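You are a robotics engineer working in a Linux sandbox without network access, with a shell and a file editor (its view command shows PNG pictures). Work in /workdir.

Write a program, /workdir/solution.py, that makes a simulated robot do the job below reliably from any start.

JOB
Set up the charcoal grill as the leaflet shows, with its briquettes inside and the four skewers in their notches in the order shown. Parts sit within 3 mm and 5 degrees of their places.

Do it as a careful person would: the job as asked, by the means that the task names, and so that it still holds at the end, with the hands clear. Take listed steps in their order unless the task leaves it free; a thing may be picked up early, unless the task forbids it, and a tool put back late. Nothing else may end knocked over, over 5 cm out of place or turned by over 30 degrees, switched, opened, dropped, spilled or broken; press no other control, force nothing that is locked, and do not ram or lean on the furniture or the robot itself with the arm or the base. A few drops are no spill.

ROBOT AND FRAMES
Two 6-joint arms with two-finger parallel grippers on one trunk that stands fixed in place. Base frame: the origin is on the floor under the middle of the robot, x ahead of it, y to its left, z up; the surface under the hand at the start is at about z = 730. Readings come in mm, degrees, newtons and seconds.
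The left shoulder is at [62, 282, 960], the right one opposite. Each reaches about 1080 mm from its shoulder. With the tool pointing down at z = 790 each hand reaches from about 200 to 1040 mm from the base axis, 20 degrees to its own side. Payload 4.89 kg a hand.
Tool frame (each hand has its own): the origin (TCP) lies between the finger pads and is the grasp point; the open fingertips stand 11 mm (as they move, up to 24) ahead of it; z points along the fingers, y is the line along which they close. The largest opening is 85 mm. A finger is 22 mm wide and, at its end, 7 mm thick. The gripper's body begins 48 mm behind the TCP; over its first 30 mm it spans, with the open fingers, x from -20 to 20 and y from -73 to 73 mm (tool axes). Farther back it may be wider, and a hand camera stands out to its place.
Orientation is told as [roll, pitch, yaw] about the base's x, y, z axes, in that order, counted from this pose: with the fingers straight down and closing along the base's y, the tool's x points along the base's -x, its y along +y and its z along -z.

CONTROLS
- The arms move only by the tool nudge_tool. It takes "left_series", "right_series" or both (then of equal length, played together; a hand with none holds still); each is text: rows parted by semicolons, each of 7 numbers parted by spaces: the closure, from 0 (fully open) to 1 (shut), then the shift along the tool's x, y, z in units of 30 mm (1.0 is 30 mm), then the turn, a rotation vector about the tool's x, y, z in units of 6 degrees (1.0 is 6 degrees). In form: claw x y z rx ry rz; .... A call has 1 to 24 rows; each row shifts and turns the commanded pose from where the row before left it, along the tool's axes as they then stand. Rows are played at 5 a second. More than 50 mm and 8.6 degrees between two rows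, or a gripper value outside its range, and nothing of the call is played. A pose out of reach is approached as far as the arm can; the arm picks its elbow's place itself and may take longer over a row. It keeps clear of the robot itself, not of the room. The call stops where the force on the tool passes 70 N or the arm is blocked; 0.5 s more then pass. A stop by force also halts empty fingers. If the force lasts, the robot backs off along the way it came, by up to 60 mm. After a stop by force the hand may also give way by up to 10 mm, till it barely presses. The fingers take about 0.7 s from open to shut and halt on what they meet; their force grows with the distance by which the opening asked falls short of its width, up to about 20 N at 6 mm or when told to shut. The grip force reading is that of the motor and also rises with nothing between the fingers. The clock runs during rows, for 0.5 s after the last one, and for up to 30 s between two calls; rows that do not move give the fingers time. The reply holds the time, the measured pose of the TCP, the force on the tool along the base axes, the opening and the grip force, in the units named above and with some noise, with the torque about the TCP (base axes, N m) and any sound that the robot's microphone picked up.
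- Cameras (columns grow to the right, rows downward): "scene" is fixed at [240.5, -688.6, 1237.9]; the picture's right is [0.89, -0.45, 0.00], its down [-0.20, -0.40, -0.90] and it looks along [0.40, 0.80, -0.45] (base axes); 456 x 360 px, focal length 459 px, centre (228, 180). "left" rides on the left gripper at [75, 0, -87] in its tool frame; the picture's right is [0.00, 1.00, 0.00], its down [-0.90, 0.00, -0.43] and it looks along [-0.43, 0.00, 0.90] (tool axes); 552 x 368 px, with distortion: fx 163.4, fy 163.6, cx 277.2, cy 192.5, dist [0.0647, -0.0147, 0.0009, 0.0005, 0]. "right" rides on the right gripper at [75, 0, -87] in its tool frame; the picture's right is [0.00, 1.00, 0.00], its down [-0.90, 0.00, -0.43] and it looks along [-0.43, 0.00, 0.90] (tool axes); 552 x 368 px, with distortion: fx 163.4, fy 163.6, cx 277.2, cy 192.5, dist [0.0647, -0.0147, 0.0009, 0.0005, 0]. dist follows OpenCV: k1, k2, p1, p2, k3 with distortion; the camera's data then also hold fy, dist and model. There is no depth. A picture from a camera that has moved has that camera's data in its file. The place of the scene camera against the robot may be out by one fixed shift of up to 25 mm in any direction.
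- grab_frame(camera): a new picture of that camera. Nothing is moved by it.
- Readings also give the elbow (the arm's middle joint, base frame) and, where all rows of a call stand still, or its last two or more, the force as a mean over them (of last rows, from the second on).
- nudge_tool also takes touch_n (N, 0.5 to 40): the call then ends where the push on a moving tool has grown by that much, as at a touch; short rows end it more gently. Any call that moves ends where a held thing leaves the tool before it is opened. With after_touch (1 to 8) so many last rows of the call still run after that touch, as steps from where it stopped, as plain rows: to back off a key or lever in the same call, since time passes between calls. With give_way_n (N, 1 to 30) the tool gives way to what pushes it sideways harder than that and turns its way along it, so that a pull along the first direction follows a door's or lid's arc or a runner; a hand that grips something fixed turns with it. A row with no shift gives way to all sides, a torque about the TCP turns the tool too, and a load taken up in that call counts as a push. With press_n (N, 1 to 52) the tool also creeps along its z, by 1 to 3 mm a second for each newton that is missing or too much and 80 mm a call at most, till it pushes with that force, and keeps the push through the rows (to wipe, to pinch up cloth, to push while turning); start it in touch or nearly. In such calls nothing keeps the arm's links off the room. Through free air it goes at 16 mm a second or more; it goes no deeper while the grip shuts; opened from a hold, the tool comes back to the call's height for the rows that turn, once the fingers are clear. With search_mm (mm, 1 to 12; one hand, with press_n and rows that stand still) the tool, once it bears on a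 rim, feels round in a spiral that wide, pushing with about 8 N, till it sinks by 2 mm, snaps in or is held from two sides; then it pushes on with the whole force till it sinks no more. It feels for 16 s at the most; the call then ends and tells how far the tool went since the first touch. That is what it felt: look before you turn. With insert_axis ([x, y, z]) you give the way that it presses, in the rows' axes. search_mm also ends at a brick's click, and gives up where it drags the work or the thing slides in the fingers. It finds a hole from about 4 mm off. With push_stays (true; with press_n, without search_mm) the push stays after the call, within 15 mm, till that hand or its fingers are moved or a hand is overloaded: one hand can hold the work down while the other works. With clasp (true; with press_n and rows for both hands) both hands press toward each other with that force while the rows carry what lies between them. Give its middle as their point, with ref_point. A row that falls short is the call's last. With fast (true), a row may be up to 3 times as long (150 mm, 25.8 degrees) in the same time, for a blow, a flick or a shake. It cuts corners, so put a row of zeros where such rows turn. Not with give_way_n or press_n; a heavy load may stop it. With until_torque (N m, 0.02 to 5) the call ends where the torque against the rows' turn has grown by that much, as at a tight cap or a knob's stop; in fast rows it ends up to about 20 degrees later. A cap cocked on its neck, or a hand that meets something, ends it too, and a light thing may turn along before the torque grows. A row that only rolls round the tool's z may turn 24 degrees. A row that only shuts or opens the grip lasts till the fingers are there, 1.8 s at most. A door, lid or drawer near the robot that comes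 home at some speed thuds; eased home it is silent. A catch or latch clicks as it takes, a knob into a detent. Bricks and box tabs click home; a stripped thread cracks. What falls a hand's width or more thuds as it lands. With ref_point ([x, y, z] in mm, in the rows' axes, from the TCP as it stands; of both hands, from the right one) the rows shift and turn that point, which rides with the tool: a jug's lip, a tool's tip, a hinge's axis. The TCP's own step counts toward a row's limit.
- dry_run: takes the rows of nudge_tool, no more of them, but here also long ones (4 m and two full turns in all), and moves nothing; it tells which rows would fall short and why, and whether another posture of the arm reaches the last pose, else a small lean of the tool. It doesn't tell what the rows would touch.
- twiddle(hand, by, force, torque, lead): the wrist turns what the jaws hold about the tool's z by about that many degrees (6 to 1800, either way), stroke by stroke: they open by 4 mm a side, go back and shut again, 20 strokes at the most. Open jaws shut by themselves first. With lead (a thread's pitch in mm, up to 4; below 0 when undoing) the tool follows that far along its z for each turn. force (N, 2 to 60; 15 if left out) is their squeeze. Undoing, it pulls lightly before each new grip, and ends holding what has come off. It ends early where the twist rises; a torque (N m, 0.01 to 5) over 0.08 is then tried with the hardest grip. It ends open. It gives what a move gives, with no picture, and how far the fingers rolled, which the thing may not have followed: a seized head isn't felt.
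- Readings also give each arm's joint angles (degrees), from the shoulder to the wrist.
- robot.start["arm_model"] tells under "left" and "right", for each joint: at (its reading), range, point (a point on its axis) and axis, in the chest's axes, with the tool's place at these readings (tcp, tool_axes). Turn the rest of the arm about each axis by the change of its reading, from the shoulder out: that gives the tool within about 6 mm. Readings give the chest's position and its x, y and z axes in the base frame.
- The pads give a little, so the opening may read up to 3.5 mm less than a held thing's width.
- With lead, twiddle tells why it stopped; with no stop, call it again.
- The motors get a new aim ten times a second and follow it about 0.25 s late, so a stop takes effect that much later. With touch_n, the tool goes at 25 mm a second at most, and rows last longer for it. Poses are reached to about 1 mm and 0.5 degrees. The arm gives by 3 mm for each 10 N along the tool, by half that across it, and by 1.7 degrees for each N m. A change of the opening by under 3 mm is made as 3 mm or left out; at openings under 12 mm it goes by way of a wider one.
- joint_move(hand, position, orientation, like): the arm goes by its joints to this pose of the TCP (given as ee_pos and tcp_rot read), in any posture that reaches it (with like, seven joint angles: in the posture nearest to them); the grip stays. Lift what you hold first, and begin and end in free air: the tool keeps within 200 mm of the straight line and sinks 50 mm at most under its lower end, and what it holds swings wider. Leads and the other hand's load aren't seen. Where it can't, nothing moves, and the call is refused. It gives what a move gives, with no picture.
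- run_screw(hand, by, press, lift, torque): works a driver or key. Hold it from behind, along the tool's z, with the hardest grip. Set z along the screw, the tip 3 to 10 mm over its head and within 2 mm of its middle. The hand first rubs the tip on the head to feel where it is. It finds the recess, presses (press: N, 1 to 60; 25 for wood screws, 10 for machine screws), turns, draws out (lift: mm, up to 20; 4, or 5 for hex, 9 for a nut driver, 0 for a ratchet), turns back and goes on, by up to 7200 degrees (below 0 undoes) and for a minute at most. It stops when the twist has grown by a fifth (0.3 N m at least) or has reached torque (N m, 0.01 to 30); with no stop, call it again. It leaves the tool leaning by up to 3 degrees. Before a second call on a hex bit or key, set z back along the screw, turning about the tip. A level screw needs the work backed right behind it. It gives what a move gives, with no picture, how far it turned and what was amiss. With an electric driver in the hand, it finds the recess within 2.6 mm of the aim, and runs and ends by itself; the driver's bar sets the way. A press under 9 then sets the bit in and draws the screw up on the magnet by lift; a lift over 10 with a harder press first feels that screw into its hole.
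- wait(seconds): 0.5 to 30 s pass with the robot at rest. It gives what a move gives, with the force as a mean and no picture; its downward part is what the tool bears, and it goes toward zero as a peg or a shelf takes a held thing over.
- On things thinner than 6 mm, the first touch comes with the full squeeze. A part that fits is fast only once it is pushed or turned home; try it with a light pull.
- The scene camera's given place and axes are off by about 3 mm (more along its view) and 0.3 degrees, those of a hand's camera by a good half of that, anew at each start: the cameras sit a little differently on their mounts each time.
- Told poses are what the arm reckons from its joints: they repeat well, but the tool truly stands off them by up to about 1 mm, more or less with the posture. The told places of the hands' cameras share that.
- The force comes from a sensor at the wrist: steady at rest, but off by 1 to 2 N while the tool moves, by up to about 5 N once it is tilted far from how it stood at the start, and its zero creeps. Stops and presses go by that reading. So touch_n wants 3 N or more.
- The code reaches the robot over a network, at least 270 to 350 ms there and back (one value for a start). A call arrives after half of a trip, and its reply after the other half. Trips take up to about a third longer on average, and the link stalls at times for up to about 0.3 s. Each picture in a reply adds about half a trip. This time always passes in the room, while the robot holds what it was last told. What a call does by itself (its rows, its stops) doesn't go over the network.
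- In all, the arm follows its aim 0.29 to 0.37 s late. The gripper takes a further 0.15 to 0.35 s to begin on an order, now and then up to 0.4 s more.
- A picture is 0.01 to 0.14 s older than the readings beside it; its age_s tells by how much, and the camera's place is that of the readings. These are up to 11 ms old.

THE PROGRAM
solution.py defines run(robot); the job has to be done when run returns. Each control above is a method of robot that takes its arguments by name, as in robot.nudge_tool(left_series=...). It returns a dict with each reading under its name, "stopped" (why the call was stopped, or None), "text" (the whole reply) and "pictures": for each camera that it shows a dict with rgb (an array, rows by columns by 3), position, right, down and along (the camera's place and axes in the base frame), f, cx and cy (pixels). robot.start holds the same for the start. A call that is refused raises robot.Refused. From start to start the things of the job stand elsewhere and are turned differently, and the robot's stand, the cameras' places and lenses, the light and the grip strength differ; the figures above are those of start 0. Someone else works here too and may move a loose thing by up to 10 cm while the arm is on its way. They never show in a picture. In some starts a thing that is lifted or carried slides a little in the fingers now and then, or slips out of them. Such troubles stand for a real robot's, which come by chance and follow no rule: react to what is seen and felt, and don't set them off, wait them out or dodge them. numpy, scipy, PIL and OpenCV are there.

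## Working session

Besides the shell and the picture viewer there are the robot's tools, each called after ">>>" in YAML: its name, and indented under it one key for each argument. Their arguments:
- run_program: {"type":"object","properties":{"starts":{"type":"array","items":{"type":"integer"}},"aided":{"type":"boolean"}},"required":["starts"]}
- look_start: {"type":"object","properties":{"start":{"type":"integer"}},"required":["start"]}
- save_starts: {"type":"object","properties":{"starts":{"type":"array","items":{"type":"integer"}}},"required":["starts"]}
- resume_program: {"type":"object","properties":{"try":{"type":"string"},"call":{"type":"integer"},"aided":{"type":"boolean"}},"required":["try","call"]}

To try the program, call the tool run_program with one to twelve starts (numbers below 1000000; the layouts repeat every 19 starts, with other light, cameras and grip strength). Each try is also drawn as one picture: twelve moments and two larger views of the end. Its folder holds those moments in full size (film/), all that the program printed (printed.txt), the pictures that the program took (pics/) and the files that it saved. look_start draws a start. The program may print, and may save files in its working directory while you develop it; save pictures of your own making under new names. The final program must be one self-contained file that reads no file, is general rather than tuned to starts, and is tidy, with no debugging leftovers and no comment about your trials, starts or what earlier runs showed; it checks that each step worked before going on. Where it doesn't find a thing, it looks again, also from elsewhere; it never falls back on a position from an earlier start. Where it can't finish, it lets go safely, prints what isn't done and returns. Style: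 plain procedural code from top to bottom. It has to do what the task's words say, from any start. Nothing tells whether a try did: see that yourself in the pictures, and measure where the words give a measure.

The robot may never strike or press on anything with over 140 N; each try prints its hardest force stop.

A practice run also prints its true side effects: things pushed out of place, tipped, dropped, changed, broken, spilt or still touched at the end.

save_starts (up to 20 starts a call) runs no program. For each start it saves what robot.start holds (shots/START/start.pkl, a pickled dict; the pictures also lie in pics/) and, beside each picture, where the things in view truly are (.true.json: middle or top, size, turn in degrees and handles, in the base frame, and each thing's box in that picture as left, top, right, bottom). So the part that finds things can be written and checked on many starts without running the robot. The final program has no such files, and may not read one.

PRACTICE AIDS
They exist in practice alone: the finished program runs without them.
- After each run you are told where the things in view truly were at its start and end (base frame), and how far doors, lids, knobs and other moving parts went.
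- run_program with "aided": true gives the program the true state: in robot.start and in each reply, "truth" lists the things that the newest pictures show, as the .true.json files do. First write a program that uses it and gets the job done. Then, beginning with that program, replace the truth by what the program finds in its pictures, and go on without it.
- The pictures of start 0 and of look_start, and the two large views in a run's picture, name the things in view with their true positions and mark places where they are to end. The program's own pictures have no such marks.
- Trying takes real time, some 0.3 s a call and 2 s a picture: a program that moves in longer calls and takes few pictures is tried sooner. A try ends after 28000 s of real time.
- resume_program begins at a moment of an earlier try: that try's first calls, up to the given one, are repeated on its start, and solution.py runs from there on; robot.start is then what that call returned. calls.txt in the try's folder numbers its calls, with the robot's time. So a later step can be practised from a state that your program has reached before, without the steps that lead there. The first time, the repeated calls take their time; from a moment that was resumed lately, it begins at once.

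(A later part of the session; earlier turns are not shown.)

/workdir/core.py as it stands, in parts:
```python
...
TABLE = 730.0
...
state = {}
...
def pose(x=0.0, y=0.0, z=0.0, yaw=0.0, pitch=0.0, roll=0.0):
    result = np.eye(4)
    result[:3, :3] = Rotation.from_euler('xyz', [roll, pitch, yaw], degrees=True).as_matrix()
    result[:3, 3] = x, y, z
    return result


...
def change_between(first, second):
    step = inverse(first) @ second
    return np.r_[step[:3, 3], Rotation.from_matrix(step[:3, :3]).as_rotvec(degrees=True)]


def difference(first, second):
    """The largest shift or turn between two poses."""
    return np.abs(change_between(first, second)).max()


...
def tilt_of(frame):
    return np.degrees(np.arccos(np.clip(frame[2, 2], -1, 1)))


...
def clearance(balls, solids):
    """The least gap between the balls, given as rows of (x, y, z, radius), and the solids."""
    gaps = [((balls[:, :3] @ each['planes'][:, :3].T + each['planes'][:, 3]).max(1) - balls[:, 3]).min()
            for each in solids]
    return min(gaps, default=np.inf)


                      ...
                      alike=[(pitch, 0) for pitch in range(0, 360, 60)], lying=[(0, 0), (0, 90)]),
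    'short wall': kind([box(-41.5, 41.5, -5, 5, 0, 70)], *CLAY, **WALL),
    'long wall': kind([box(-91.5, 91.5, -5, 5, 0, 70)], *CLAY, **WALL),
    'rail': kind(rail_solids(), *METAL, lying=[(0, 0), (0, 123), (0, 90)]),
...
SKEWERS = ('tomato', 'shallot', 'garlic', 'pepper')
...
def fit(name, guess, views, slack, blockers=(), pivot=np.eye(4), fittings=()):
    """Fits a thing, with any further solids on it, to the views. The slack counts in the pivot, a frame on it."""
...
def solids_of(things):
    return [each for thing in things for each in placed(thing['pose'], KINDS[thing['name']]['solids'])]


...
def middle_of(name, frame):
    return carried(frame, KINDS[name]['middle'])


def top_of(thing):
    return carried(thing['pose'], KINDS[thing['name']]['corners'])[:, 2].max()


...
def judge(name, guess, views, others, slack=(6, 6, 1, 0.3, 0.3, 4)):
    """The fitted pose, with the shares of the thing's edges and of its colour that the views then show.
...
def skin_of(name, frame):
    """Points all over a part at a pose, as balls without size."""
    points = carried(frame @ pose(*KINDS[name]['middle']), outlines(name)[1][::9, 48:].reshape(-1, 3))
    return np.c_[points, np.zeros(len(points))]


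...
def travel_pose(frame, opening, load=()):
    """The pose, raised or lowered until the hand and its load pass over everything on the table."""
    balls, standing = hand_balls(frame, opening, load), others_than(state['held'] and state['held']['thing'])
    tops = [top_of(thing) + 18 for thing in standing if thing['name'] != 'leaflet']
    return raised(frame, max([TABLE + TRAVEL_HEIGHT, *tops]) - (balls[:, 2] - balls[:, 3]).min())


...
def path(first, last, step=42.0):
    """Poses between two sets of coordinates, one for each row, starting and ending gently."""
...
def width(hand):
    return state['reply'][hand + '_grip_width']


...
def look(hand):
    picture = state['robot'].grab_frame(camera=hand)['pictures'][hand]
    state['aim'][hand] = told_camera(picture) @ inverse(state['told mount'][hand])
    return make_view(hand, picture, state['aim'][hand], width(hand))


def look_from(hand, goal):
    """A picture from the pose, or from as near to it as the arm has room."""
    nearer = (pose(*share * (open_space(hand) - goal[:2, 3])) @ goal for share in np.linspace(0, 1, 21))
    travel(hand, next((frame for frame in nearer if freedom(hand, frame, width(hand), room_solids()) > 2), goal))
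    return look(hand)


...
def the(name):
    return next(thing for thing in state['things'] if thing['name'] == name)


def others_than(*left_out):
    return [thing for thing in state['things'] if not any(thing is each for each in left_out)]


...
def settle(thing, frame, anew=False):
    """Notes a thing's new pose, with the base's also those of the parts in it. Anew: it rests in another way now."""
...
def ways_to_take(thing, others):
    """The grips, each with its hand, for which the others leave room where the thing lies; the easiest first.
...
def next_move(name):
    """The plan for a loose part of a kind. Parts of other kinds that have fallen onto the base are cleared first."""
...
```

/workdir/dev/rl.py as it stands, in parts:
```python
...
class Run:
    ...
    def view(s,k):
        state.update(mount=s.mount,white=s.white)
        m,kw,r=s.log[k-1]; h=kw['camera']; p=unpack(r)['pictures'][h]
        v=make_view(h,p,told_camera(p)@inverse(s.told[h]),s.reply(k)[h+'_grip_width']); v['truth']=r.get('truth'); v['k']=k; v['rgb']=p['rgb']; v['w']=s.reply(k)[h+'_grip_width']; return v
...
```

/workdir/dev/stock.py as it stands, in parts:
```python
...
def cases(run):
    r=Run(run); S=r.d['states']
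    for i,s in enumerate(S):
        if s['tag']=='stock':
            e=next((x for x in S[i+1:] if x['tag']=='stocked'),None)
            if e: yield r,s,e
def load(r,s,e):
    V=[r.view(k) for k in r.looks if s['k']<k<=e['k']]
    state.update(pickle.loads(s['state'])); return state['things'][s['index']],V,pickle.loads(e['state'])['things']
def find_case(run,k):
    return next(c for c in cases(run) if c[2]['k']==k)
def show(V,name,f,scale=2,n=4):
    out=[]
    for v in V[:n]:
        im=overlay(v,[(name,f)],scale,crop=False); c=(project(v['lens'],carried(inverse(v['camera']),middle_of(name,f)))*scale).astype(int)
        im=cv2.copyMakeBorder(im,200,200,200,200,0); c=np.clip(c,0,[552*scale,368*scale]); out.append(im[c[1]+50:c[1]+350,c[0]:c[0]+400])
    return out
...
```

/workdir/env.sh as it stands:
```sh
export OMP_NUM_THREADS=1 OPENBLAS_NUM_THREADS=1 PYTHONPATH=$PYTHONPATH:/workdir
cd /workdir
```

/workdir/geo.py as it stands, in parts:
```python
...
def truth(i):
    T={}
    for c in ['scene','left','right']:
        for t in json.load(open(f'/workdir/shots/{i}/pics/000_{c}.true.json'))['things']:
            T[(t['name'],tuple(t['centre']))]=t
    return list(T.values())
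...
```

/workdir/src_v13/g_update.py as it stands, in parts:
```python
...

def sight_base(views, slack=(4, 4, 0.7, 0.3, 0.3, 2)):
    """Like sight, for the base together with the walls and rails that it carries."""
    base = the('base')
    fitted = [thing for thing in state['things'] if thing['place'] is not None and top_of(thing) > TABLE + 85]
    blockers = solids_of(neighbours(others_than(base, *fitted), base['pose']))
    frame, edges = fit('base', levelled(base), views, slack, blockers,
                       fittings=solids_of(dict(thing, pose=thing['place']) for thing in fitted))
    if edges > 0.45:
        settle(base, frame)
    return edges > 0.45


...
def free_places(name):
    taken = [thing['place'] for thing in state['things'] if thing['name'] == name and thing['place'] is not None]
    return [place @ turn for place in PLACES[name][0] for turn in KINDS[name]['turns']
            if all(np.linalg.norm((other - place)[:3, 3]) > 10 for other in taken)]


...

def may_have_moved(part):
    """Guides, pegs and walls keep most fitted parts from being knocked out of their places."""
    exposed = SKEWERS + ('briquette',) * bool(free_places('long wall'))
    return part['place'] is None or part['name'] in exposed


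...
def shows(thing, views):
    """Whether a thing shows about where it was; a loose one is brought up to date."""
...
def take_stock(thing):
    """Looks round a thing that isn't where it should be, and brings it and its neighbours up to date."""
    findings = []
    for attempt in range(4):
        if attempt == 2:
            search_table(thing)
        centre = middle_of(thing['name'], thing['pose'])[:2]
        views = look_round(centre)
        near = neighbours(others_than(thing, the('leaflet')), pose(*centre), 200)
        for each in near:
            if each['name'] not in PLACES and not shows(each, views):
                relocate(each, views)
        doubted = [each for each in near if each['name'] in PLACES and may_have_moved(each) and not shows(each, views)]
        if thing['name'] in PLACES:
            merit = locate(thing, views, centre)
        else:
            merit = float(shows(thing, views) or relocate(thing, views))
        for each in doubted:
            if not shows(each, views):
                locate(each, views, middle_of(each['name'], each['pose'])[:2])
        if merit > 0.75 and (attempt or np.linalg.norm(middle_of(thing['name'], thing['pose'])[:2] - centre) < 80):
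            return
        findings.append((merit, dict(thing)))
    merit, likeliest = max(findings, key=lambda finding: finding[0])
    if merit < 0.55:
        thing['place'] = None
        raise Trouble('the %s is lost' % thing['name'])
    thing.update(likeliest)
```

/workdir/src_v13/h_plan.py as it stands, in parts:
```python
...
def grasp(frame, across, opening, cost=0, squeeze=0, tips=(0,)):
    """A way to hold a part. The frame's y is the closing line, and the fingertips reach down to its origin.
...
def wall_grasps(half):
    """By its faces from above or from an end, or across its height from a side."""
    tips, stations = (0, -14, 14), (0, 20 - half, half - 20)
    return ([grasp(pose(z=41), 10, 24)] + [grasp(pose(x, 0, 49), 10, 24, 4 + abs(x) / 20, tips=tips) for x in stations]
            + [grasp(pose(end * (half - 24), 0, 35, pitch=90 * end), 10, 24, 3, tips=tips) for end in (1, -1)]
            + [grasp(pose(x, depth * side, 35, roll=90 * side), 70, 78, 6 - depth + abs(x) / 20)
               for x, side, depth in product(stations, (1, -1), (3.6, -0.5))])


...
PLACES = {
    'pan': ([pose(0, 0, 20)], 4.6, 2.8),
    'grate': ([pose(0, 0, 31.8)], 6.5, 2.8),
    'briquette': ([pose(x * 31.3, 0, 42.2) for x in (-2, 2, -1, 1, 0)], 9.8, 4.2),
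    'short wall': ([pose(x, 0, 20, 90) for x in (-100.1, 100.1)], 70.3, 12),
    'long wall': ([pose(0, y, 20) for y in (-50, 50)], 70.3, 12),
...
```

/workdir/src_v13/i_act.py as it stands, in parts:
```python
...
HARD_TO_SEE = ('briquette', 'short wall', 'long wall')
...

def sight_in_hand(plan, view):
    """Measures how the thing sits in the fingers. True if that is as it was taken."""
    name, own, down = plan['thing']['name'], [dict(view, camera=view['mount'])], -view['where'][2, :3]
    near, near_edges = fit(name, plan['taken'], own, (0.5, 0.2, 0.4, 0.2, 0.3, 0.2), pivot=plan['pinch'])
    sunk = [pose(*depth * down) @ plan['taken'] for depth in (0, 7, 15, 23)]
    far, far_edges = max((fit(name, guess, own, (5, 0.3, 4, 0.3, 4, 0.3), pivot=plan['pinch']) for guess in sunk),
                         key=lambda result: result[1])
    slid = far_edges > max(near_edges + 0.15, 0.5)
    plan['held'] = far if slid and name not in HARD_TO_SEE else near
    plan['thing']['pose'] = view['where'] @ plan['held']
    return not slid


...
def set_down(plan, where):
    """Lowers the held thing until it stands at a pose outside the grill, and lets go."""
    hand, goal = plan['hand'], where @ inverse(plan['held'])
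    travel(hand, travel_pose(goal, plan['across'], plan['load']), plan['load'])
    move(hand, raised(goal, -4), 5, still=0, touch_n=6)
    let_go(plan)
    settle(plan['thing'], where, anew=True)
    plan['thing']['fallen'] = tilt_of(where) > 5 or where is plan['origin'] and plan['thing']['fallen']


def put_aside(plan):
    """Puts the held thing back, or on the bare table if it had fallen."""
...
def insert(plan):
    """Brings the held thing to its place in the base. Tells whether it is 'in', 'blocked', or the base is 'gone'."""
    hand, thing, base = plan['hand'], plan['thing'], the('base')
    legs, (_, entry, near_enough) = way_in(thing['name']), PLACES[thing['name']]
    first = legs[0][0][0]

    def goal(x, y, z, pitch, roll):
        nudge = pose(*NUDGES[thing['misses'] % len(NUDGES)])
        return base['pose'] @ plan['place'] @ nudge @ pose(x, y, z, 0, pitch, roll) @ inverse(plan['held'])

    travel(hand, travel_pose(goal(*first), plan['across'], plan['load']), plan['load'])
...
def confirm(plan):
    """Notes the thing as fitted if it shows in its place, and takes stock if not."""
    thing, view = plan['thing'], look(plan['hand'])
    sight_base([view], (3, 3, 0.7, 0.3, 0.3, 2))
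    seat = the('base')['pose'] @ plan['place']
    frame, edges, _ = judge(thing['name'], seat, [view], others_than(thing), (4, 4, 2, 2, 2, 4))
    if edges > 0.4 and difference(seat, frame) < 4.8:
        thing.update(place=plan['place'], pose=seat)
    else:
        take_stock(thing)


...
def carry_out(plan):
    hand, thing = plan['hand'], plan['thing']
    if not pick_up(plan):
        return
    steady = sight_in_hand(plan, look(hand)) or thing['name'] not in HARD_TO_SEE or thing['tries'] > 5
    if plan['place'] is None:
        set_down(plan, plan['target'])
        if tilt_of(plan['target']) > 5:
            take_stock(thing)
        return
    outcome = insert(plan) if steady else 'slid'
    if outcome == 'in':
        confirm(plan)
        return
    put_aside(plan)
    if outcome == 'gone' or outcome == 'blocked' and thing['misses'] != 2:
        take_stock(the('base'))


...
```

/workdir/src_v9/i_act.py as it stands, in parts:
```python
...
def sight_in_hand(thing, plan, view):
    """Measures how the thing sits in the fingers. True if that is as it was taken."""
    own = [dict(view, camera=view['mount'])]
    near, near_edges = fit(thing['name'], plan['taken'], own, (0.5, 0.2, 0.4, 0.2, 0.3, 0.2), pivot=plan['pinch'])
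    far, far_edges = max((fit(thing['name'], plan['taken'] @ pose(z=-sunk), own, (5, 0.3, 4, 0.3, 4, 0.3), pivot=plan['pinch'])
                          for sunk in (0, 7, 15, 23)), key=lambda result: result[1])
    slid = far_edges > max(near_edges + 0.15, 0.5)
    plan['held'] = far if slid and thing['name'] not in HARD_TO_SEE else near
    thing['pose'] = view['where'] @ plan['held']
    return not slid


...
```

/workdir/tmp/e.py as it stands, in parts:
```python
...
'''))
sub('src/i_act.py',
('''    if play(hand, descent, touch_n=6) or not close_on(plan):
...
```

```bash
cd /workdir && . ./env.sh && cat > dev/wallheld.py <<'E'
"""Collects in-hand views of walls with the truth."""
from dev.rl import *
out=[]
for d in sys.argv[2:]:
    run=os.path.basename(d)
    if not os.path.exists(d+'/log.pkl'): continue
    try: R=Run(run)
    except Exception as e: continue
    last=None
    for h in R.d['held']:
        if 'wall' not in h['name']: continue
        v=R.view(h['k']); n=h['name']; first=h['taken'] is not last; last=h['taken']
        T=[t for t in v['truth'] or [] if NAMES.get(t['name'])==n]
        if not T: continue
        f=v['where']@h['taken']; c=middle_of(n,f); t=min(T,key=lambda t:np.linalg.norm(t['centre']-c))
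        v=dict(v); v.pop('truth'); v.pop('tones'); v.pop('rays'); v['image']=None; v['free']=np.uint8(v['free']*255)
        out.append(dict(run=run,k=h['k'],name=n,first=first,taken=h['taken'],pinch=h['pinch'],view=v,err=(t['centre']-c)@f[:3,:3],tilt=t['tilt'],nom=tilt_of(f)))
pickle.dump(out,open(sys.argv[1],'wb')); print(len(out))
E
(python dev/wallheld.py tmp/wh1.pkl runs/019* runs/021* runs/026* &  python dev/wallheld.py tmp/wh2.pkl runs/018* runs/022* runs/023* ; wait); ls -la tmp/wh*.pkl
```

```text
383
467
-rw-r--r-- 1 agent agent 311551525 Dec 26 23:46 tmp/wh1.pkl
-rw-r--r-- 1 agent agent 379881697 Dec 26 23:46 tmp/wh2.pkl
```

```bash
cd /workdir && . ./env.sh && cat > dev/wallheld2.py <<'E'
from dev.rl import *
D=pickle.load(open(sys.argv[1],'rb')); res=[]
for e in D:
    v=dict(e['view']); v['image']=cv2.GaussianBlur(v['rgb'].astype(np.float32),(0,0),0.6); v['free']=np.float32(v['free'])/255
    own=[dict(v,camera=v['mount'])]; n=e['name']; down=-v['where'][2,:3]
    if e['first']: ref=None
    r=dict(e); r.pop('view'); r['top']=abs(e['pinch'][2,2])>0.5 and abs(e['pinch'][1,1])>0.9 and abs(e['pinch'][0,3])<1 and e['pinch'][2,3]<60
    r['near0']=fit(n,e['taken'],own,(0.5,.2,.4,.2,.3,.2),pivot=e['pinch'])
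    r['near1']=fit(n,e['taken'],own,(2,.3,.8,.2,.3,.3),pivot=e['pinch'])
    r['far']=[fit(n,pose(*d*down)@e['taken'],own,(5,.3,4,.3,4,.3),pivot=e['pinch']) for d in (0,7,15,23)]
    if e['first']: ref=r['near1'][0]
    r['ref']=ref; r['near2']=fit(n,ref,own,(0.3,.2,.3,.2,.2,.2),pivot=e['pinch']) if ref is not None else r['near1']
    res.append(r)
pickle.dump(res,open(sys.argv[2],'wb'))
E
(python dev/wallheld2.py tmp/wh1.pkl tmp/wr1.pkl & python dev/wallheld2.py tmp/wh2.pkl tmp/wr2.pkl; wait); cat > tmp/an.py <<'E'
from dev.rl import *
R=pickle.load(open('tmp/wr1.pkl','rb'))+pickle.load(open('tmp/wr2.pkl','rb'))
print(len(R),sum(r['top'] for r in R))
for r in R:
    r['size']=max(np.abs(r['err']).max(),abs(r['tilt']-r['nom'])); r['fe']=max(f[1] for f in r['far'])
T=[r for r in R if r['top']]
for n in ('short wall','long wall'):
  for first in (True,False):
    S=[r for r in T if r['name']==n and r['first']==first]
    ok=[r for r in S if r['size']<2.2]; bad=[r for r in S if r['size']>3.5]
    print(n,first,len(S),len(ok),len(bad))
    for key in ('near0','near1','near2'):
        al=lambda r:r['fe']>max(r[key][1]+.15,.5)
        print('   ',key,'false',sum(map(al,ok)),'caught',sum(map(al,bad)),'pct ok',np.percentile([r[key][1] for r in ok],[1,5,25,50]))
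for r in T:
    if r['size']>2.2: print(r['run'],r['k'],r['name'][:5],int(r['first']),r['err'].round(1),r['tilt'],'%.0f'%r['nom'],'| %.2f %.2f %.2f %.2f'%(r['near0'][1],r['near1'][1],r['near2'][1],r['fe']),change_between(r['taken'],r['near1'][0])[[0,2,4]].round(1),change_between(r['taken'],max(r['far'],key=lambda f:f[1])[0])[[0,2,4]].round(1))
E
python tmp/an.py
```

```text
850 841
short wall True 173 156 6
    near0 false 21 caught 4 pct ok [0.64 0.7  0.79 0.87]
    near1 false 6 caught 5 pct ok [0.77 0.79 0.87 0.93]
    near2 false 4 caught 4 pct ok [0.76 0.79 0.87 0.93]
short wall False 243 212 20
    near0 false 18 caught 18 pct ok [0.76 0.79 0.88 0.95]
    near1 false 2 caught 18 pct ok [0.8  0.85 0.93 0.97]
    near2 false 29 caught 18 pct ok [0.7  0.78 0.89 0.95]
long wall True 172 147 10
    near0 false 1 caught 6 pct ok [0.76 0.85 0.92 0.95]
    near1 false 1 caught 4 pct ok [0.78 0.87 0.93 0.95]
    near2 false 1 caught 5 pct ok [0.79 0.87 0.93 0.95]
long wall False 253 214 13
    near0 false 19 caught 7 pct ok [0.66 0.76 0.84 0.89]
    near1 false 7 caught 5 pct ok [0.73 0.78 0.86 0.91]
    near2 false 12 caught 5 pct ok [0.73 0.79 0.85 0.9 ]
019_start314 275 short 0 [-2.2  1.  -0.7] 5 5 | 0.99 0.98 0.85 1.00 [-0.8 -0.8 -0.2] [-0.5 -1.  -0.3]
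019_start316 241 short 0 [ 0.7  0.1 -6.4] 6 6 | 0.60 0.70 0.67 1.00 [ 2.4 -0.6  0.1] [ 0.2 -7.8 -0. ]
019_start316 244 short 0 [ 1.2 -0.4 -6.1] 5 5 | 0.84 0.82 0.82 1.00 [ 0.7 -0.6  0. ] [-0.1 -7.4  0.3]
019_start316 248 short 0 [ 1.1  0.1 -6.3] 5 6 | 0.59 0.55 0.62 1.00 [-0.2 -0.2  0. ] [-0.1 -7.6  0.2]
019_start316 250 short 0 [ 0.8 -0.3 -6.1] 5 5 | 0.66 0.79 0.65 0.99 [ 2.2 -0.9  0.2] [ 0.2 -7.1  0. ]
019_start316 333 long  0 [-2.5  0.3 -0.6] 3 2 | 0.90 0.89 0.90 0.90 [-0.7 -0.7 -0. ] [-1.2 -2.7  0. ]
019_start317 379 long  0 [-2.3  0.4  0.9] 3 2 | 0.96 0.97 0.98 0.96 [-0.2  0.  -0. ] [ 0.4  0.3 -0.6]
019_start318 269 short 0 [-0.9 -0.3  2.3] 6 6 | 0.97 0.95 0.93 0.99 [-1.   0.8 -0. ] [-1.5  1.1  1.4]
019_start318 272 short 0 [-1.6 -0.6  2.3] 5 5 | 0.84 0.93 0.81 0.92 [-0.9  0.7 -0.1] [-1.6  3.9  0.6]
019_start318 342 long  1 [ 0.7 -0.9  3.2] 15 16 | 0.95 0.95 0.94 0.91 [-0.1  1.5  0.1] [ 0.9  3.6 -0.7]
019_start318 344 long  0 [ 0.3 -0.2  3.9] 2 2 | 0.88 0.87 0.86 0.90 [-0.1  1.2  0.1] [-2.3  1.1  1.8]
019_start318 347 long  0 [1.  0.  2.9] 2 2 | 0.87 0.85 0.82 0.89 [-0.2  0.8  0.1] [ 0.3 -3.9 -0.4]
019_start318 351 long  0 [ 1.  -0.4  3.7] 1 1 | 0.90 0.88 0.88 0.86 [-0.2  1.   0.1] [-1.1  1.7  0.9]
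019_start318 353 long  0 [ 1.2 -1.   3.4] 2 3 | 0.88 0.88 0.88 0.85 [-0.2  1.   0.1] [-0.6  2.1  0.5]
019_start318 370 long  1 [  0.7  -0.7 -13.5] 0 0 | 0.53 0.54 0.55 0.90 [-0.2 -0.6 -0. ] [ -4.1 -10.9   4.5]
019_start318 396 long  1 [ 0.4 -0.3  2.6] 0 0 | 0.89 0.89 0.89 0.93 [-0.2  0.1  0.1] [-2.  -0.3  1.9]
019_start318 398 long  0 [ 0.6 -0.1  2.3] 3 3 | 0.87 0.86 0.86 0.88 [-0.2  0.4  0.1] [-3.5 -1.8  3.1]
019_start318 401 long  0 [ 0.9 -0.6  2.7] 3 3 | 0.72 0.80 0.75 0.84 [-0.2  0.2  0.1] [-1.2 -4.7  0. ]
019_start320 296 short 1 [-0.8 -1.  -3.6] 0 0 | 0.52 0.61 0.70 0.98 [ 0.2 -1.   0. ] [ 0.8 -6.9 -0.6]
019_start320 358 short 0 [ 0.8 -0.4 -6.3] 5 6 | 0.44 0.53 0.55 0.99 [-1.  -0.2  0. ] [ 0.8 -8.8 -0.5]
019_start320 361 short 0 [ 0.8 -0.8 -7.2] 5 6 | 0.48 0.47 0.47 0.98 [-0.2 -0.2  0. ] [-1.5 -7.3  0.7]
019_start320 365 short 0 [ 0.8 -1.  -7. ] 5 6 | 0.44 0.46 0.48 0.89 [-0.5 -0.2  0. ] [-1.6 -7.2  0.8]
019_start320 367 short 0 [ 0.2 -0.7 -6.7] 5 6 | 0.51 0.53 0.50 1.00 [-0.4 -0.2  0. ] [ 1.2 -9.1 -0.6]
019_start320 407 short 1 [-0.8 -0.5  2.7] 0 0 | 1.00 1.00 1.00 0.90 [-0.4 -0.2 -0.2] [ 1.2 -1.2 -1. ]
019_start320 409 short 0 [-1.5 -0.3  3.2] 6 6 | 0.98 0.99 0.98 0.98 [-1.1  0.7  0. ] [-1.2  0.8  0.1]
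019_start320 412 short 0 [-1.6 -0.4  2.6] 6 6 | 1.00 0.99 1.00 0.99 [-0.8  0.4 -0.1] [-0.9  0.6 -0.1]
019_start321 313 long  1 [-2.4  0.9  0.1] 0 0 | 0.95 0.93 0.94 0.93 [-0.5 -0.7 -0. ] [-1.4 -2.   0.6]
019_start323 311 short 0 [-1.3 -0.4 -6.1] 5 6 | 0.55 0.56 0.51 0.96 [ 0.5  0.1 -0. ] [ 0.7 -6.9 -0.9]
019_start323 314 short 0 [-0.7 -0.7 -6.2] 5 6 | 0.58 0.59 0.61 0.99 [-0.   0.3  0. ] [ 1.3 -7.4 -1.1]
019_start323 318 short 0 [-0.3 -0.2 -5.6] 5 5 | 0.49 0.63 0.53 0.95 [-0.6 -0.5 -0.2] [ 1.1 -7.3 -1. ]
019_start323 320 short 0 [-0.8 -0.2 -5.3] 5 6 | 0.53 0.81 0.54 0.99 [-0.5 -1.2 -0.2] [ 1.1 -7.1 -1. ]
021_start401 283 long  1 [ -1.6   0.8 -22.4] 0 0 | 0.24 0.44 0.45 0.96 [-0.  -0.3  0. ] [ -1.  -21.8   0.8]
021_start402 315 short 1 [ 1.7 -1.1  1. ] 179 1 | 1.00 1.00 1.00 1.00 [-0.6 -0.   0.3] [-0.8 -0.2  0.5]
021_start402 317 short 0 [ 1.8 -0.5  1.7] 175 5 | 0.90 0.98 0.95 0.95 [-0.2  0.2  0.2] [-0.1  0.8  0.3]
021_start402 320 short 0 [ 1.4 -0.6  1.8] 175 5 | 0.89 0.97 0.97 0.97 [-0.2  0.4  0.2] [-0.3  0.7  0.5]
021_start402 386 long  0 [-2.3 -1.  -0.8] 2 3 | 0.89 0.93 0.92 0.94 [ 0.3 -0.9 -0.1] [-0.7 -3.1  0.5]
021_start402 427 long  1 [ 3.  -0.9 -0.4] 8 8 | 0.73 0.72 0.72 0.84 [-0.9 -0.5 -0.1] [-2.2 -4.1  2.1]
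021_start402 429 long  0 [ 3.1 -1.2 -0.2] 3 3 | 0.80 0.79 0.86 0.84 [ 0.1 -0.9 -0.1] [-0.3 -1.8  0.1]
021_start402 432 long  0 [ 2.8 -1.2 -0.3] 2 2 | 0.78 0.80 0.67 0.85 [0.2 0.4 0.1] [-1.7  1.3  1.8]
021_start402 436 long  0 [ 3.1 -0.9 -0.4] 2 2 | 0.83 0.82 0.77 0.89 [0.9 0.8 0.2] [-0.2  0.9  1.1]
021_start402 438 long  0 [ 3.1 -1.3 -0.5] 2 2 | 0.79 0.81 0.73 0.88 [0.1 0.6 0.2] [-1.7  0.2  1.7]
021_start403 321 short 1 [-2.2  0.9 -0.1] 0 0 | 0.92 0.98 0.98 0.88 [-0.4 -1.  -0. ] [ 1.3 -2.2 -0.9]
021_start404 428 long  1 [ -0.9   0.6 -14.1] 0 0 | 0.60 0.66 0.69 1.00 [ 0.6 -1.3 -0.2] [  0.7 -14.3  -0.4]
021_start406 338 short 0 [ 0.4  0.1 -3. ] 5 6 | 0.81 0.86 0.76 0.98 [ 0.4 -0.7 -0.1] [ 1.8 -4.5  0.6]
021_start406 437 long  0 [-0.7 -1.  -2.2] 2 2 | 0.72 0.93 0.66 0.99 [1.1 0.1 0.1] [ 1.1 -4.6 -0.7]
021_start406 440 long  0 [-1.1 -1.6 -2.4] 2 3 | 0.92 0.93 0.91 0.96 [ 0.2 -1.1 -0.1] [ 0.4 -4.3  0.3]
021_start408 280 short 0 [-1.2 -0.3 -2.3] 5 5 | 0.89 0.86 0.89 0.98 [-0.2 -0.5  0. ] [ 0.2 -1.9  0.3]
021_start408 396 long  1 [0.3 0.9 4.5] 90 90 | 0.89 1.00 1.00 1.00 [-0.8  0.6  0. ] [-1.5  0.   0.5]
021_start408 398 long  0 [-1.   0.6  4.1] 178 2 | 0.75 0.84 0.91 0.89 [-0.8  0.3  0. ] [-1.9 -0.7  5.7]
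021_start408 401 long  0 [-0.4  0.9  4.2] 177 3 | 0.74 0.92 0.88 0.98 [-0.9  0.4  0. ] [-3.7 -1.9 -2.5]
021_start408 405 long  0 [-0.3  1.1  5.1] 180 0 | 0.69 0.92 0.90 0.94 [-1.1  0.7  0. ] [-2.8 -1.8  6.3]
021_start408 407 long  0 [-0.4  1.   5. ] 178 2 | 0.84 0.87 0.88 0.96 [-0.8  0.2 -0. ] [-5.5 -5.1  1. ]
021_start408 512 long  1 [0.9 0.3 0.5] 180 0 | 0.95 0.95 0.95 1.00 [-0.1 -0.7  0.1] [ 0.3 -2.  -0.1]
021_start408 514 long  0 [-0.4 -1.2 -0.2] 177 2 | 0.80 0.85 0.74 0.87 [-0.1 -0.7  0.1] [  3.4 -12.1  -1.4]
021_start408 517 long  0 [ 0.  -0.   0.7] 177 2 | 0.80 0.87 0.82 0.91 [-0.1  0.2 -0.1] [ 2.1  0.3 -2.4]
021_start409 293 short 1 [-1.1  0.4  2.4] 14 14 | 0.92 0.93 0.92 0.93 [-0.2  0.3 -0. ] [-0.4  0.5  0. ]
021_start409 298 short 0 [-1.2  0.3  2.5] 6 6 | 0.87 0.87 0.91 0.92 [-0.5  0.1 -0.2] [-0.2  0.4 -0.6]
021_start409 315 long  1 [ 0.5 -0.4 -7.4] 0 0 | 0.48 0.68 0.73 0.97 [ 1.3 -0.8  0. ] [ 0.3 -8.4 -0.3]
021_start410 317 short 1 [ 0.7 -0.9  2.3] 0 0 | 0.98 0.98 0.98 0.98 [-0.4  0.4  0.2] [-0.4  0.6  0.3]
021_start410 385 long  1 [ 0.4 -0.6 -7.2] 0 0 | 0.51 0.84 0.71 0.95 [ 1.1 -1.3 -0.1] [-0.6 -7.8  0.3]
018_start301 232 short 1 [-2.7  0.3  0.2] 0 0 | 0.69 0.98 0.96 0.94 [-0.9 -0.9 -0.1] [-0.2 -1.5 -0.4]
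018_start301 274 short 0 [-2.6 -2.1  1.3] 6 6 | 0.99 1.00 0.92 1.00 [ 0.4  0.3 -0.3] [ 0.8  0.3 -0.7]
018_start301 357 long  0 [-2.4 -0.1 -0.8] 2 3 | 0.86 0.98 0.84 0.93 [0.4 0.6 0.2] [-1.6  1.1  2.4]
018_start301 360 long  0 [-2.3  0.3 -0.5] 2 3 | 0.97 0.99 0.99 1.00 [ 0.4 -0.8 -0.1] [ 0.9 -2.5 -1.1]
018_start302 258 short 1 [ 1.2  0.9 -5.8] 16 17 | 0.71 0.63 0.68 0.83 [ 1.6 -0.   0. ] [ 2.4 -2.6 -1.1]
018_start302 260 short 0 [ 0.3 -0.5 -5.7] 5 5 | 0.74 0.71 0.63 0.99 [ 0.4 -0.1 -0.1] [ 2.8 -6.  -0. ]
018_start302 263 short 0 [ 0.6 -0.3 -5.3] 5 6 | 0.58 0.67 0.53 1.00 [ 0.7 -0.5 -0.1] [ 3.4 -6.5 -0.4]
018_start302 268 short 0 [ 0.6  0.2 -5.7] 0 0 | 0.67 0.72 0.66 1.00 [ 1.2 -0.8 -0.3] [ 2.8 -6.2  0.1]
018_start302 270 short 0 [ 1.1  0.4 -6. ] 5 6 | 0.69 0.79 0.67 1.00 [ 1.2 -0.9 -0.3] [ 2.8 -6.1 -0.1]
018_start302 313 long  1 [-2.3  0.9 -0.3] 0 0 | 0.94 0.93 0.96 0.97 [-0.7 -0.2 -0. ] [-0.9 -0.6  0.1]
018_start304 339 long  1 [ 2.6  0.8 -1.3] 15 14 | 0.54 0.55 0.55 0.63 [ 0.1 -0.1 -0. ] [ 0.2  3.3 -1.1]
018_start304 341 long  0 [ 2.6  0.7 -0.9] 3 3 | 0.70 0.73 0.74 1.00 [ 0.5 -0.6 -0.1] [ 3.1 -2.5 -0.2]
018_start304 344 long  0 [ 2.4  0.7 -1.1] 3 2 | 0.69 0.71 0.73 0.98 [ 0.4 -0.6 -0.1] [ 3.  -2.1  0. ]
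018_start304 348 long  0 [ 3.2  1.5 -0.9] 3 2 | 0.69 0.71 0.71 0.98 [ 0.4 -0.6 -0.1] [ 3.1 -2.4 -0.1]
018_start304 350 long  0 [ 2.8  1.2 -0.5] 3 2 | 0.73 0.74 0.73 0.99 [-0.  -0.4 -0. ] [ 2.7 -2.5  0.4]
018_start306 326 long  0 [ 0.2 -0.6  2.4] 1 2 | 0.84 0.83 0.87 0.81 [-0.1 -0.3 -0.1] [ 0.6 -1.  -1.1]
018_start308 279 short 0 [-0.  -0.6 -5.3] 0 0 | 0.46 0.65 0.61 0.93 [-1.1 -0.6 -0.1] [ 0.  -5.2  0.1]
018_start308 281 short 0 [ 0.1 -1.  -5. ] 6 5 | 0.47 0.64 0.52 0.97 [-1.1 -0.6 -0.2] [ 0.2 -5.3 -0.1]
018_start308 387 long  1 [ 0.4 -0.1 -3. ] 0 0 | 0.95 0.96 0.97 0.97 [ 0.4 -1.5 -0.1] [-0.4 -3.3  0.4]
018_start308 389 long  0 [ 0.2  0.3 -2.9] 3 3 | 0.89 0.90 0.89 0.95 [ 0.4 -1.2 -0.1] [ 0.1 -3.2 -0.2]
018_start308 392 long  0 [ 1.1 -0.3 -3.1] 2 3 | 0.93 0.91 0.91 0.98 [ 0.4 -1.5 -0.1] [ 0.1 -4.  -0.3]
018_start308 411 long  0 [ 0.6  0.3 -5.1] 3 3 | 0.80 0.82 0.80 0.99 [-0.  -0.1  0. ] [ 0.3 -8.8 -0.2]
018_start309 1170 short 1 [-2.5  0.4 -6.3] 1 0 | 0.53 0.60 0.62 0.91 [ 0.6 -1.   0. ] [ 0.4 -8.5 -0.3]
018_start309 1187 short 1 [-1.5  0.6 -2.9] 0 0 | 0.69 0.74 0.70 0.96 [-0.2 -0.7 -0.1] [ 1.1 -5.1 -0.8]
018_start309 1404 long  1 [ 0.9 -0.4 -3.2] 90 90 | 0.75 0.74 0.79 0.85 [-0.4 -0.5 -0. ] [ 3.3 -0.5 -2.7]
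018_start309 1422 long  1 [ 0.6 -0.  -2.3] 90 90 | 0.73 0.85 0.88 0.85 [-0.6 -0.6 -0. ] [-2.2 -0.5 -1.7]
018_start309 1441 long  1 [ 0.7 -0.6 -2.9] 90 90 | 0.78 0.78 0.80 0.82 [-0.5 -0.4  0. ] [13.   0.2 -0. ]
018_start309 1459 long  1 [ 0.7  0.2 -3. ] 90 90 | 0.81 0.83 0.83 0.85 [-0.3 -0.5 -0. ] [-2.6 -1.8 -0.9]
018_start309 1477 long  1 [ 1.9 -0.  -3.8] 90 90 | 0.82 0.84 0.82 0.87 [-0.4 -0.5  0. ] [-3.2 -0.7  0.4]
018_start309 1495 long  1 [ 0.9 -0.4 -3.1] 90 90 | 0.80 0.81 0.81 0.84 [-1.  -1.2  0. ] [-2.5 -0.9 -1. ]
018_start309 1514 long  1 [ 2.  -0.1 -3.4] 90 90 | 0.74 0.83 0.84 0.82 [-0.7 -0.9 -0. ] [ 7.7 -1.4 -1.9]
018_start309 1551 long  1 [ 1.5 -0.3 -3.5] 90 90 | 0.76 0.81 0.81 0.83 [-0.3 -0.5 -0. ] [-2.4 -1.8 -0.7]
018_start309 1587 long  1 [ 1.1 -0.7 -2.4] 90 90 | 0.78 0.76 0.80 0.86 [-0.3 -0.3  0. ] [ 6.2 -0.3 -0.4]
018_start311 231 short 1 [-2.3  0.6  0.3] 0 1 | 0.94 0.96 0.97 0.94 [-0.4 -0.5 -0.1] [ 0.8 -1.1 -0.8]
018_start311 253 short 1 [-2.2  1.  -0.1] 0 0 | 0.94 0.99 0.98 0.87 [-0.2 -0.8 -0.2] [ 2.5 -2.5 -1.6]
018_start311 277 long  0 [ -0.7   0.2 -13.1] 2 2 | 0.60 0.62 0.57 0.95 [-0.2 -0.3  0. ] [  0.5 -10.8   1.4]
018_start311 280 long  0 [ -1.2   0.5 -13.2] 2 2 | 0.74 0.67 0.69 1.00 [-1.   0.4  0. ] [  0.7 -13.8  -1.7]
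018_start311 284 long  0 [ -0.9   0.4 -13.5] 2 2 | 0.52 0.74 0.68 0.98 [1.4 0.9 0.1] [  1.9 -13.3  -1.6]
018_start311 286 long  0 [ -1.    0.3 -12.7] 2 2 | 0.60 0.74 0.67 0.99 [1.3 0.3 0.1] [  2.1 -15.1  -0.9]
018_start311 311 long  0 [-2.4  0.4  0.5] 2 2 | 0.87 0.88 0.88 0.91 [ 0.1 -0.4 -0.1] [ 0.3 -1.  -0.4]
018_start311 330 long  0 [-2.7  0.5  1. ] 2 2 | 0.92 0.93 0.93 0.95 [-0.2 -0.5 -0.1] [ 0.7 -0.2 -1.1]
018_start311 333 long  0 [-2.5  0.4  0.9] 2 3 | 0.90 0.89 0.90 0.94 [-0.2 -0.3 -0.1] [ 0.6 -0.  -0.9]
022_start412 311 short 1 [-0.6 -0.8 -2.3] 0 0 | 0.67 0.83 0.87 0.93 [-0.6 -1.  -0.2] [ 1.1 -3.6 -0.7]
022_start412 349 short 1 [-0.4 -0.9 -6.8] 0 0 | 0.56 0.52 0.52 0.83 [ 1.9 -0.1 -0. ] [ 2.2 -8.7 -1. ]
022_start412 367 short 0 [-2.4  0.2  0.4] 6 6 | 0.73 0.87 0.83 0.92 [-1.2 -0.4 -0.2] [-0.4 -4.3  0.1]
022_start412 370 short 0 [-2.7  0.3  0.3] 5 5 | 0.79 0.92 0.86 0.93 [-1.2 -0.3 -0.3] [-0.9 -0.4 -0.5]
022_start413 354 long  1 [-2.4 -0.1  0.9] 0 0 | 0.97 0.93 0.93 0.94 [-0.6 -0.1 -0. ] [-0.8 -0.5  0.1]
022_start423 265 short 1 [-2.4 -0.4 -0.9] 0 0 | 0.88 0.84 0.87 0.99 [ 0.1 -0.8  0. ] [ 0.2 -2.4  0.5]
023_start503 254 long  0 [-2.6 -0.1  0.1] 2 2 | 0.83 0.80 0.83 0.87 [-0.4 -0.2 -0. ] [-0.  -0.5 -0.5]
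023_start508 316 short 1 [-2.2 -0.8  0.5] 15 16 | 0.59 0.79 0.79 0.84 [-0.9 -1.1  0.1] [-1.2 -1.3  1.9]
023_start509 225 short 1 [  0.2   1.2 -22.4] 0 0 | 0.33 0.32 0.35 0.95 [ 0.2  0.  -0. ] [ -0.6 -24.2  -1.1]
023_start511 261 long  1 [ 0.4 -0.3 -5.6] 0 0 | 0.71 0.95 0.89 1.00 [1.1 0.6 0.2] [-0.1 -6.7 -0.3]
```

```bash
cd /workdir && . ./env.sh && cat > tmp/an.py <<'E'
from dev.rl import *
R=pickle.load(open('tmp/wr1.pkl','rb'))+pickle.load(open('tmp/wr2.pkl','rb'))
T=[r for r in R if r['top'] and r['tilt']<45]
for r in T:
    r['size']=max(np.abs(r['err']).max(),abs(r['tilt']-r['nom'])); r['best']=max(r['far'],key=lambda f:f[1]); r['d']=change_between(r['taken'],r['best'][0])
for n in ('short wall','long wall'):
    S=[r for r in T if r['name']==n]; ok=[r for r in S if abs(r['err'][2])<2.4]; bad=[r for r in S if r['err'][2]<-4.5]
    print(n,len(ok),len(bad))
    for key in ('taken','near0','near1'):
        e=np.array([r['err']-(0 if key=='taken' else change_between(pose(z=0)@r['taken']@pose(z=35),r[key][0]@pose(z=35))[:3]) for r in ok])
        print('  ',key,'mean',e.mean(0),'sd',e.std(0),'max',np.percentile(abs(e),98,axis=0))
    for key in ('near0','near1'):
      for m in (.1,.15):
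        for dd in (0,3.5,4.5):
          al=lambda r:r['best'][1]>max(r[key][1]+m,.5) and np.abs(r['d']).max()>dd
          print('   ',key,m,dd,'false',sum(map(al,ok)),'caught',sum(map(al,bad)))
E
python tmp/an.py
```

```text
short wall 384 22
   taken mean [-0.69  0.    0.11] sd [0.77 0.6  0.69] max [2.23 1.34 1.92]
   near0 mean [-0.56  0.04  0.29] sd [0.76 0.6  0.65] max [2.14 1.36 1.98]
   near1 mean [-0.63  0.05  0.7 ] sd [0.84 0.6  0.65] max [2.32 1.35 1.87]
    near0 0.1 0 false 100 caught 22
    near0 0.1 3.5 false 14 caught 21
    near0 0.1 4.5 false 10 caught 21
    near0 0.15 0 false 43 caught 21
    near0 0.15 3.5 false 9 caught 21
    near0 0.15 4.5 false 5 caught 21
    near1 0.1 0 false 22 caught 22
    near1 0.1 3.5 false 3 caught 21
    near1 0.1 4.5 false 1 caught 21
    near1 0.15 0 false 9 caught 22
    near1 0.15 3.5 false 1 caught 21
    near1 0.15 4.5 false 0 caught 21
long wall 381 11
   taken mean [-0.45 -0.04  0.4 ] sd [1.13 0.68 0.68] max [2.66 1.36 1.79]
   near0 mean [-0.48 -0.    0.5 ] sd [1.11 0.68 0.66] max [2.68 1.46 1.96]
   near1 mean [-0.45  0.02  0.7 ] sd [1.08 0.69 0.76] max [2.56 1.48 2.12]
    near0 0.1 0 false 51 caught 11
    near0 0.1 3.5 false 27 caught 11
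    near0 0.1 4.5 false 17 caught 11
    near0 0.15 0 false 25 caught 11
    near0 0.15 3.5 false 12 caught 11
    near0 0.15 4.5 false 9 caught 11
    near1 0.1 0 false 35 caught 10
    near1 0.1 3.5 false 21 caught 10
    near1 0.1 4.5 false 13 caught 10
    near1 0.15 0 false 12 caught 9
    near1 0.15 3.5 false 6 caught 9
    near1 0.15 4.5 false 4 caught 9
```

```bash
cd /workdir && . ./env.sh && cat > tmp/t1.py <<'E'
from dev.stock import *
from dev.chain import chain
r,s,e=find_case('026_start603',388); t,V,after=load(r,s,e); V=V[-4:]
state['things']=after; W=[x for x in after if x['name']=='long wall']
for w in W: print(w['pose'][:3,3],tilt_of(w['pose']),w['fallen'])
B=W[0] if tilt_of(W[0]['pose'])<30 else W[1]; A=[w for w in W if w is not B][0]
g=pose(704.4,170.3,773,-90.6,0,-16)@pose(z=-35)
f,ed,co=judge('long wall',g,V,others_than(B),(4,4,4,4,4,4)); print(f[:3,3],tilt_of(f),ed,co, max(clearance(skin_of('long wall',f),solids_of(others_than(B))),-99))
settle(B,f,True)
cv2.imwrite('tmp/m.png',np.hstack(show(V,'long wall',f)))
for w in (A,B): print(len(list(ways_to_take(w,others_than(w)))))
t0=time.time(); p=next_move('long wall'); print(p['thing'] is A,p['thing']['name'],{k:(v if np.ndim(v)==0 else '') for k,v in p.items() if k not in('thing',)},time.time()-t0)
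if 'take' in p: print(p['take'].round(2))
E
python tmp/t1.py
```

```text
[718.64 169.72 734.71] 3.888116365458588 True
[653.96 170.82 744.84] 44.43912655973997 False
[695.28 169.79 738.03] 15.575936247669228 0.8722101256587063 0.9109075656979371 -1.0698806932741434
0
0Traceback (most recent call last):
  File "/workdir/tmp/t1.py", line 12, in <module>
    t0=time.time(); p=next_move('long wall'); print(p['thing'] is A,p['thing']['name'],{k:(v if np.ndim(v)==0 else '') for k,v in p.items() if k not in('thing',)},time.time()-t0)
                      ~~~~~~~~~^^^^^^^^^^^^^
  File "/workdir/src/h_plan.py", line 211, in next_move
    return plan_setback(wanted[0], loose)
  File "/workdir/src/h_plan.py", line 194, in plan_setback
    raise Trouble('the %s cannot be reached' % thing['name'])
dev.lab.Trouble: the long wall cannot be reached
```

```bash
cd /workdir && . ./env.sh && cat dev/sub.py && cat dev/regress.py && cat > tmp/t2.py <<'E'
from dev.stock import *
for d in sys.argv[1:]:
    run=os.path.basename(d)
    try: C=[c for c in cases(run)]
    except Exception as ex: continue
    if not C: continue
    r,s,e=C[-1]; t,V,after=load(r,s,e)
    if t['name']!='base' or not V: continue
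    state['things']=after; V=V[-4:]
    print(run,' '.join('%s %.2f'%(x['name'][:2],judge(x['name'],x['pose'],V,others_than(x),(2,2,.7,.3,.3,2))[1]) for x in after if x['place'] is not None and top_of(x)>TABLE+85),flush=True)
E
(python tmp/t2.py runs/023* runs/026* > tmp/o1 & python tmp/t2.py runs/022* > tmp/o2; wait); cat tmp/o1 tmp/o2
```

```text
def sub(f,*pairs):
    f='/workdir/'+f; s=open(f).read()
    for a,b in pairs:
        assert s.count(a)==1,(f,a,s.count(a)); s=s.replace(a,b)
    open(f,'w').write(s)
"""Replays a logged run's pictures and replies through the current code; tells where the calls first differ."""
import sys,pickle,cv2,numpy as np,importlib.util,hashlib
d=pickle.load(open('/workdir/runs/%s/log.pkl'%sys.argv[1],'rb'))
def unpack(r):
    r=dict(r); r['pictures']={k:dict(p,rgb=cv2.imdecode(p['rgb'],1)) for k,p in r['pictures'].items()}; return r
class Done(BaseException): pass
class Robot:
    class Refused(Exception): pass
    start=unpack(d['start']); k=0; worst=0
    def __getattr__(s,m):
        def call(**kw):
            if s.k>=len(d['log']): print('more calls than logged'); raise Done
            M,K,R=d['log'][s.k]; s.k+=1
            if M!=m or set(K)!=set(kw): print('differs at',s.k,m,M,list(K),list(kw)); raise Done
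            for key in kw:
                if 'series' in key:
                    a,b=(np.array(x.replace(';',' ').split(),float) for x in (kw[key],K[key]))
                    if len(a)!=len(b) or np.abs(a-b).max()>0.02: print('rows differ at',s.k,len(a),len(b)); raise Done
                    s.worst=max(s.worst,np.abs(a-b).max())
            return unpack(R)
        return call
G={}; exec(compile(open(sys.argv[2] if len(sys.argv)>2 else '/workdir/core.py').read(),'core','exec'),G); r=Robot()
try: G['run'](r)
except Done: pass
print(sys.argv[1],'calls',r.k,'of',len(d['log']),'worst',r.worst)
023_start500 to 0.88 sh 0.84 ga 0.81 pe 0.80 sh 0.99 sh 0.94 lo 0.91 lo 0.95 ra 0.78 ra 0.73
023_start501 to 0.85 sh 0.87 ga 0.86 pe 0.75 sh 0.79 sh 0.82 lo 0.60 lo 0.62 ra 0.74 ra 0.69
023_start502 to 0.82 sh 0.90 ga 0.85 pe 0.71 sh 0.94 sh 0.85 lo 0.85 lo 0.88 ra 0.78 ra 0.79
023_start503 to 0.79 sh 0.81 ga 0.84 pe 0.71 sh 0.89 sh 0.88 lo 0.90 lo 0.62 ra 0.71 ra 0.74
023_start504 to 0.76 sh 0.81 ga 0.73 pe 0.66 sh 0.70 sh 0.68 lo 0.67 lo 0.78 ra 0.70 ra 0.70
023_start505 to 0.89 sh 0.93 ga 0.86 pe 0.72 sh 0.96 sh 0.81 lo 0.95 lo 0.76 ra 0.80 ra 0.79
023_start506 to 0.85 sh 0.84 ga 0.77 pe 0.72 sh 0.77 sh 0.78 lo 0.80 lo 0.83 ra 0.75 ra 0.75
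023_start507 to 0.89 sh 0.89 ga 0.84 pe 0.71 sh 0.85 sh 0.85 lo 0.73 lo 0.84 ra 0.76 ra 0.78
023_start508 to 0.84 sh 0.92 ga 0.80 pe 0.77 sh 0.97 sh 0.98 lo 0.97 lo 0.73 ra 0.81 ra 0.77
023_start509 to 0.86 sh 0.86 ga 0.83 pe 0.78 sh 0.75 sh 0.88 lo 1.00 lo 0.98 ra 0.74 ra 0.72
023_start511 to 0.88 sh 0.91 ga 0.79 pe 0.73 sh 0.97 sh 0.94 lo 0.57 lo 0.56 ra 0.74 ra 0.77
026_start604 to 0.89 sh 0.86 ga 0.83 pe 0.77 sh 0.85 sh 0.96 lo 0.98 lo 1.00 ra 0.77 ra 0.77
026_start606 to 0.87 sh 0.90 ga 0.78 pe 0.69 sh 0.88 sh 0.86 lo 0.60 lo 0.63 ra 0.78 ra 0.78
026_start611 to 0.92 sh 0.90 ga 0.86 pe 0.83 sh 0.97 sh 0.99 lo 0.97 lo 0.91 ra 0.76 ra 0.78
022_start412 to 0.70 sh 0.72 ga 0.70 pe 0.62 sh 0.86 sh 0.74 lo 0.81 lo 0.89 ra 0.64 ra 0.64
022_start418 to 0.71 sh 0.72 ga 0.67 pe 0.68 sh 0.77 sh 0.80 lo 0.77 lo 0.84 ra 0.72 ra 0.72
022_start420 to 0.85 sh 0.86 ga 0.77 pe 0.69 sh 0.92 sh 0.82 lo 0.71 lo 0.88 ra 0.70 ra 0.73
022_start422 to 0.82 sh 0.87 ga 0.81 pe 0.70 sh 0.83 sh 0.94 lo 0.57 lo 0.60 ra 0.73 ra 0.75
```

```bash
cd /workdir && . ./env.sh && python - <<'E'
from dev.sub import sub
sub('src/i_act.py',
('''    """Measures how the thing sits in the fingers. True if that is as it was taken."""
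    name, own, down = plan['thing']['name'], [dict(view, camera=view['mount'])], -view['where'][2, :3]
''','''    """Measures how the thing sits in the fingers. False if it has slid and shows too little to tell just where to."""
    thing, own, down = plan['thing'], [dict(view, camera=view['mount'])], -view['where'][2, :3]
    name = thing['name']
'''),
('''    plan['thing']['pose'] = view['where'] @ plan['held']
    return not slid
''','''    thing['pose'] = view['where'] @ plan['held']
    return not slid or difference(plan['held'], far) < 4.5 or thing['tries'] > 5
'''),
('''    plan['thing']['fallen'] = tilt_of(where) > 5 or where is plan['origin'] and plan['thing']['fallen']
''','''    plan['thing']['fallen'] = tilt_of(where) > 5 or where is plan['origin'] and plan['thing']['fallen']
    if tilt_of(where) > 5 or 'wall' in plan['thing']['name']:
        take_stock(plan['thing'])
'''),
('''    """Brings the held thing to its place in the base. Tells whether it is 'in', 'blocked', or the base is 'gone'."""
''','''    """Brings the held thing to its place. Tells whether it is 'in', 'blocked' or has 'slid', or the base is 'gone'."""
'''),
('''            sight_in_hand(plan, view)
            if not sight_base''','''            if not sight_in_hand(plan, view):
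                return 'slid'
            if not sight_base'''),
('''    """Notes the thing as fitted if it shows in its place, and takes stock if not."""
    thing, view = plan['thing'], look(plan['hand'])
    sight_base([view], (3, 3, 0.7, 0.3, 0.3, 2))
    seat = the('base')['pose'] @ plan['place']
    frame, edges, _ = judge(thing['name'], seat, [view], others_than(thing), (4, 4, 2, 2, 2, 4))
    if edges > 0.4 and difference(seat, frame) < 4.8:
''','''    """Notes the thing as fitted if it shows in its place, and takes stock if not. A wall is seen from both sides."""
    hand, thing, above = plan['hand'], plan['thing'], state['aim'][plan['hand']]
    views = [look_from(hand, travel_pose(above @ pose(y=side), width(hand))) for side in (-60, 60)
             if 'wall' in thing['name']] or [look(hand)]
    sight_base(views, (3, 3, 0.7, 0.3, 0.3, 2))
    seat = the('base')['pose'] @ plan['place']
    frame, edges, _ = judge(thing['name'], seat, views, others_than(thing), (4, 4, 2, 2, 2, 4))
    if edges > 0.4 and difference(seat, frame) < 4.8:
'''),
('''    steady = sight_in_hand(plan, look(hand)) or thing['name'] not in HARD_TO_SEE or thing['tries'] > 5
    if plan['place'] is None:
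        set_down(plan, plan['target'])
        if tilt_of(plan['target']) > 5:
            take_stock(thing)
        return
''','''    steady = sight_in_hand(plan, look(hand))
    if plan['place'] is None:
        set_down(plan, plan['target'])
        return
'''))
sub('src/h_plan.py',
('''            + [grasp(pose(end * (half - 24)''','''            + [grasp(pose(x, 0, 61), 10, 17, 9 + abs(x) / 20, tips=tips) for x in stations]
            + [grasp(pose(end * (half - 24)'''))
sub('src/g_update.py',
('''    fitted = [thing for thing in state['things'] if thing['place'] is not None and top_of(thing) > TABLE + 85]
''','''    fitted = [thing for thing in state['things'] if stands_out(thing)]
'''),
('''def sight_base(''','''def stands_out(part):
    return part['place'] is not None and top_of(part) > TABLE + 85


def sight_base('''),
('''def may_have_moved(part):
    """Guides, pegs and walls keep most fitted parts from being knocked out of their places."""
    exposed = SKEWERS + ('briquette',) * bool(free_places('long wall'))
    return part['place'] is None or part['name'] in exposed
''','''def to_be_checked(part, beside):
    """Guides, pegs and walls keep most fitted parts in their places; they are checked only with the base."""
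    exposed = SKEWERS + ('briquette',) * bool(free_places('long wall'))
    return part['place'] is None or part['name'] in exposed or beside['name'] == 'base' and stands_out(part)
'''),
('''        doubted = [each for each in near if each['name'] in PLACES and may_have_moved(each) and not shows(each, views)]
''','''        doubted = [each for each in near
                   if each['name'] in PLACES and to_be_checked(each, thing) and not shows(each, views)]
'''))
E
grep -n "may_have_moved" -r src dev/*.py; python tmp/t1.py
```

```text
[718.64 169.72 734.71] 3.888116365458588 True
[653.96 170.82 744.84] 44.43912655973997 False
[695.28 169.79 738.03] 15.575936247669228 0.8722101256587063 0.9109075656979371 -1.0698806932741434
0
291
False long wall {'frame': '', 'across': 10, 'opening': 17, 'cost': np.float64(15.57584181213114), 'squeeze': 0, 'tips': '', 'take': '', 'hold': '', 'pinch': '', 'release': 17, 'load': '', 'flip': '', 'hand': 'left', 'roll': np.float64(-84.63316394372852), 'least': np.float64(12.017424334774475), 'target': '', 'place': ''} 3.783266544342041
[[ 0.99  0.   -0.14 -2.85]
 [ 0.    1.    0.    0.  ]
 [ 0.14  0.    0.99 86.83]
 [ 0.    0.    0.    1.  ]]
```

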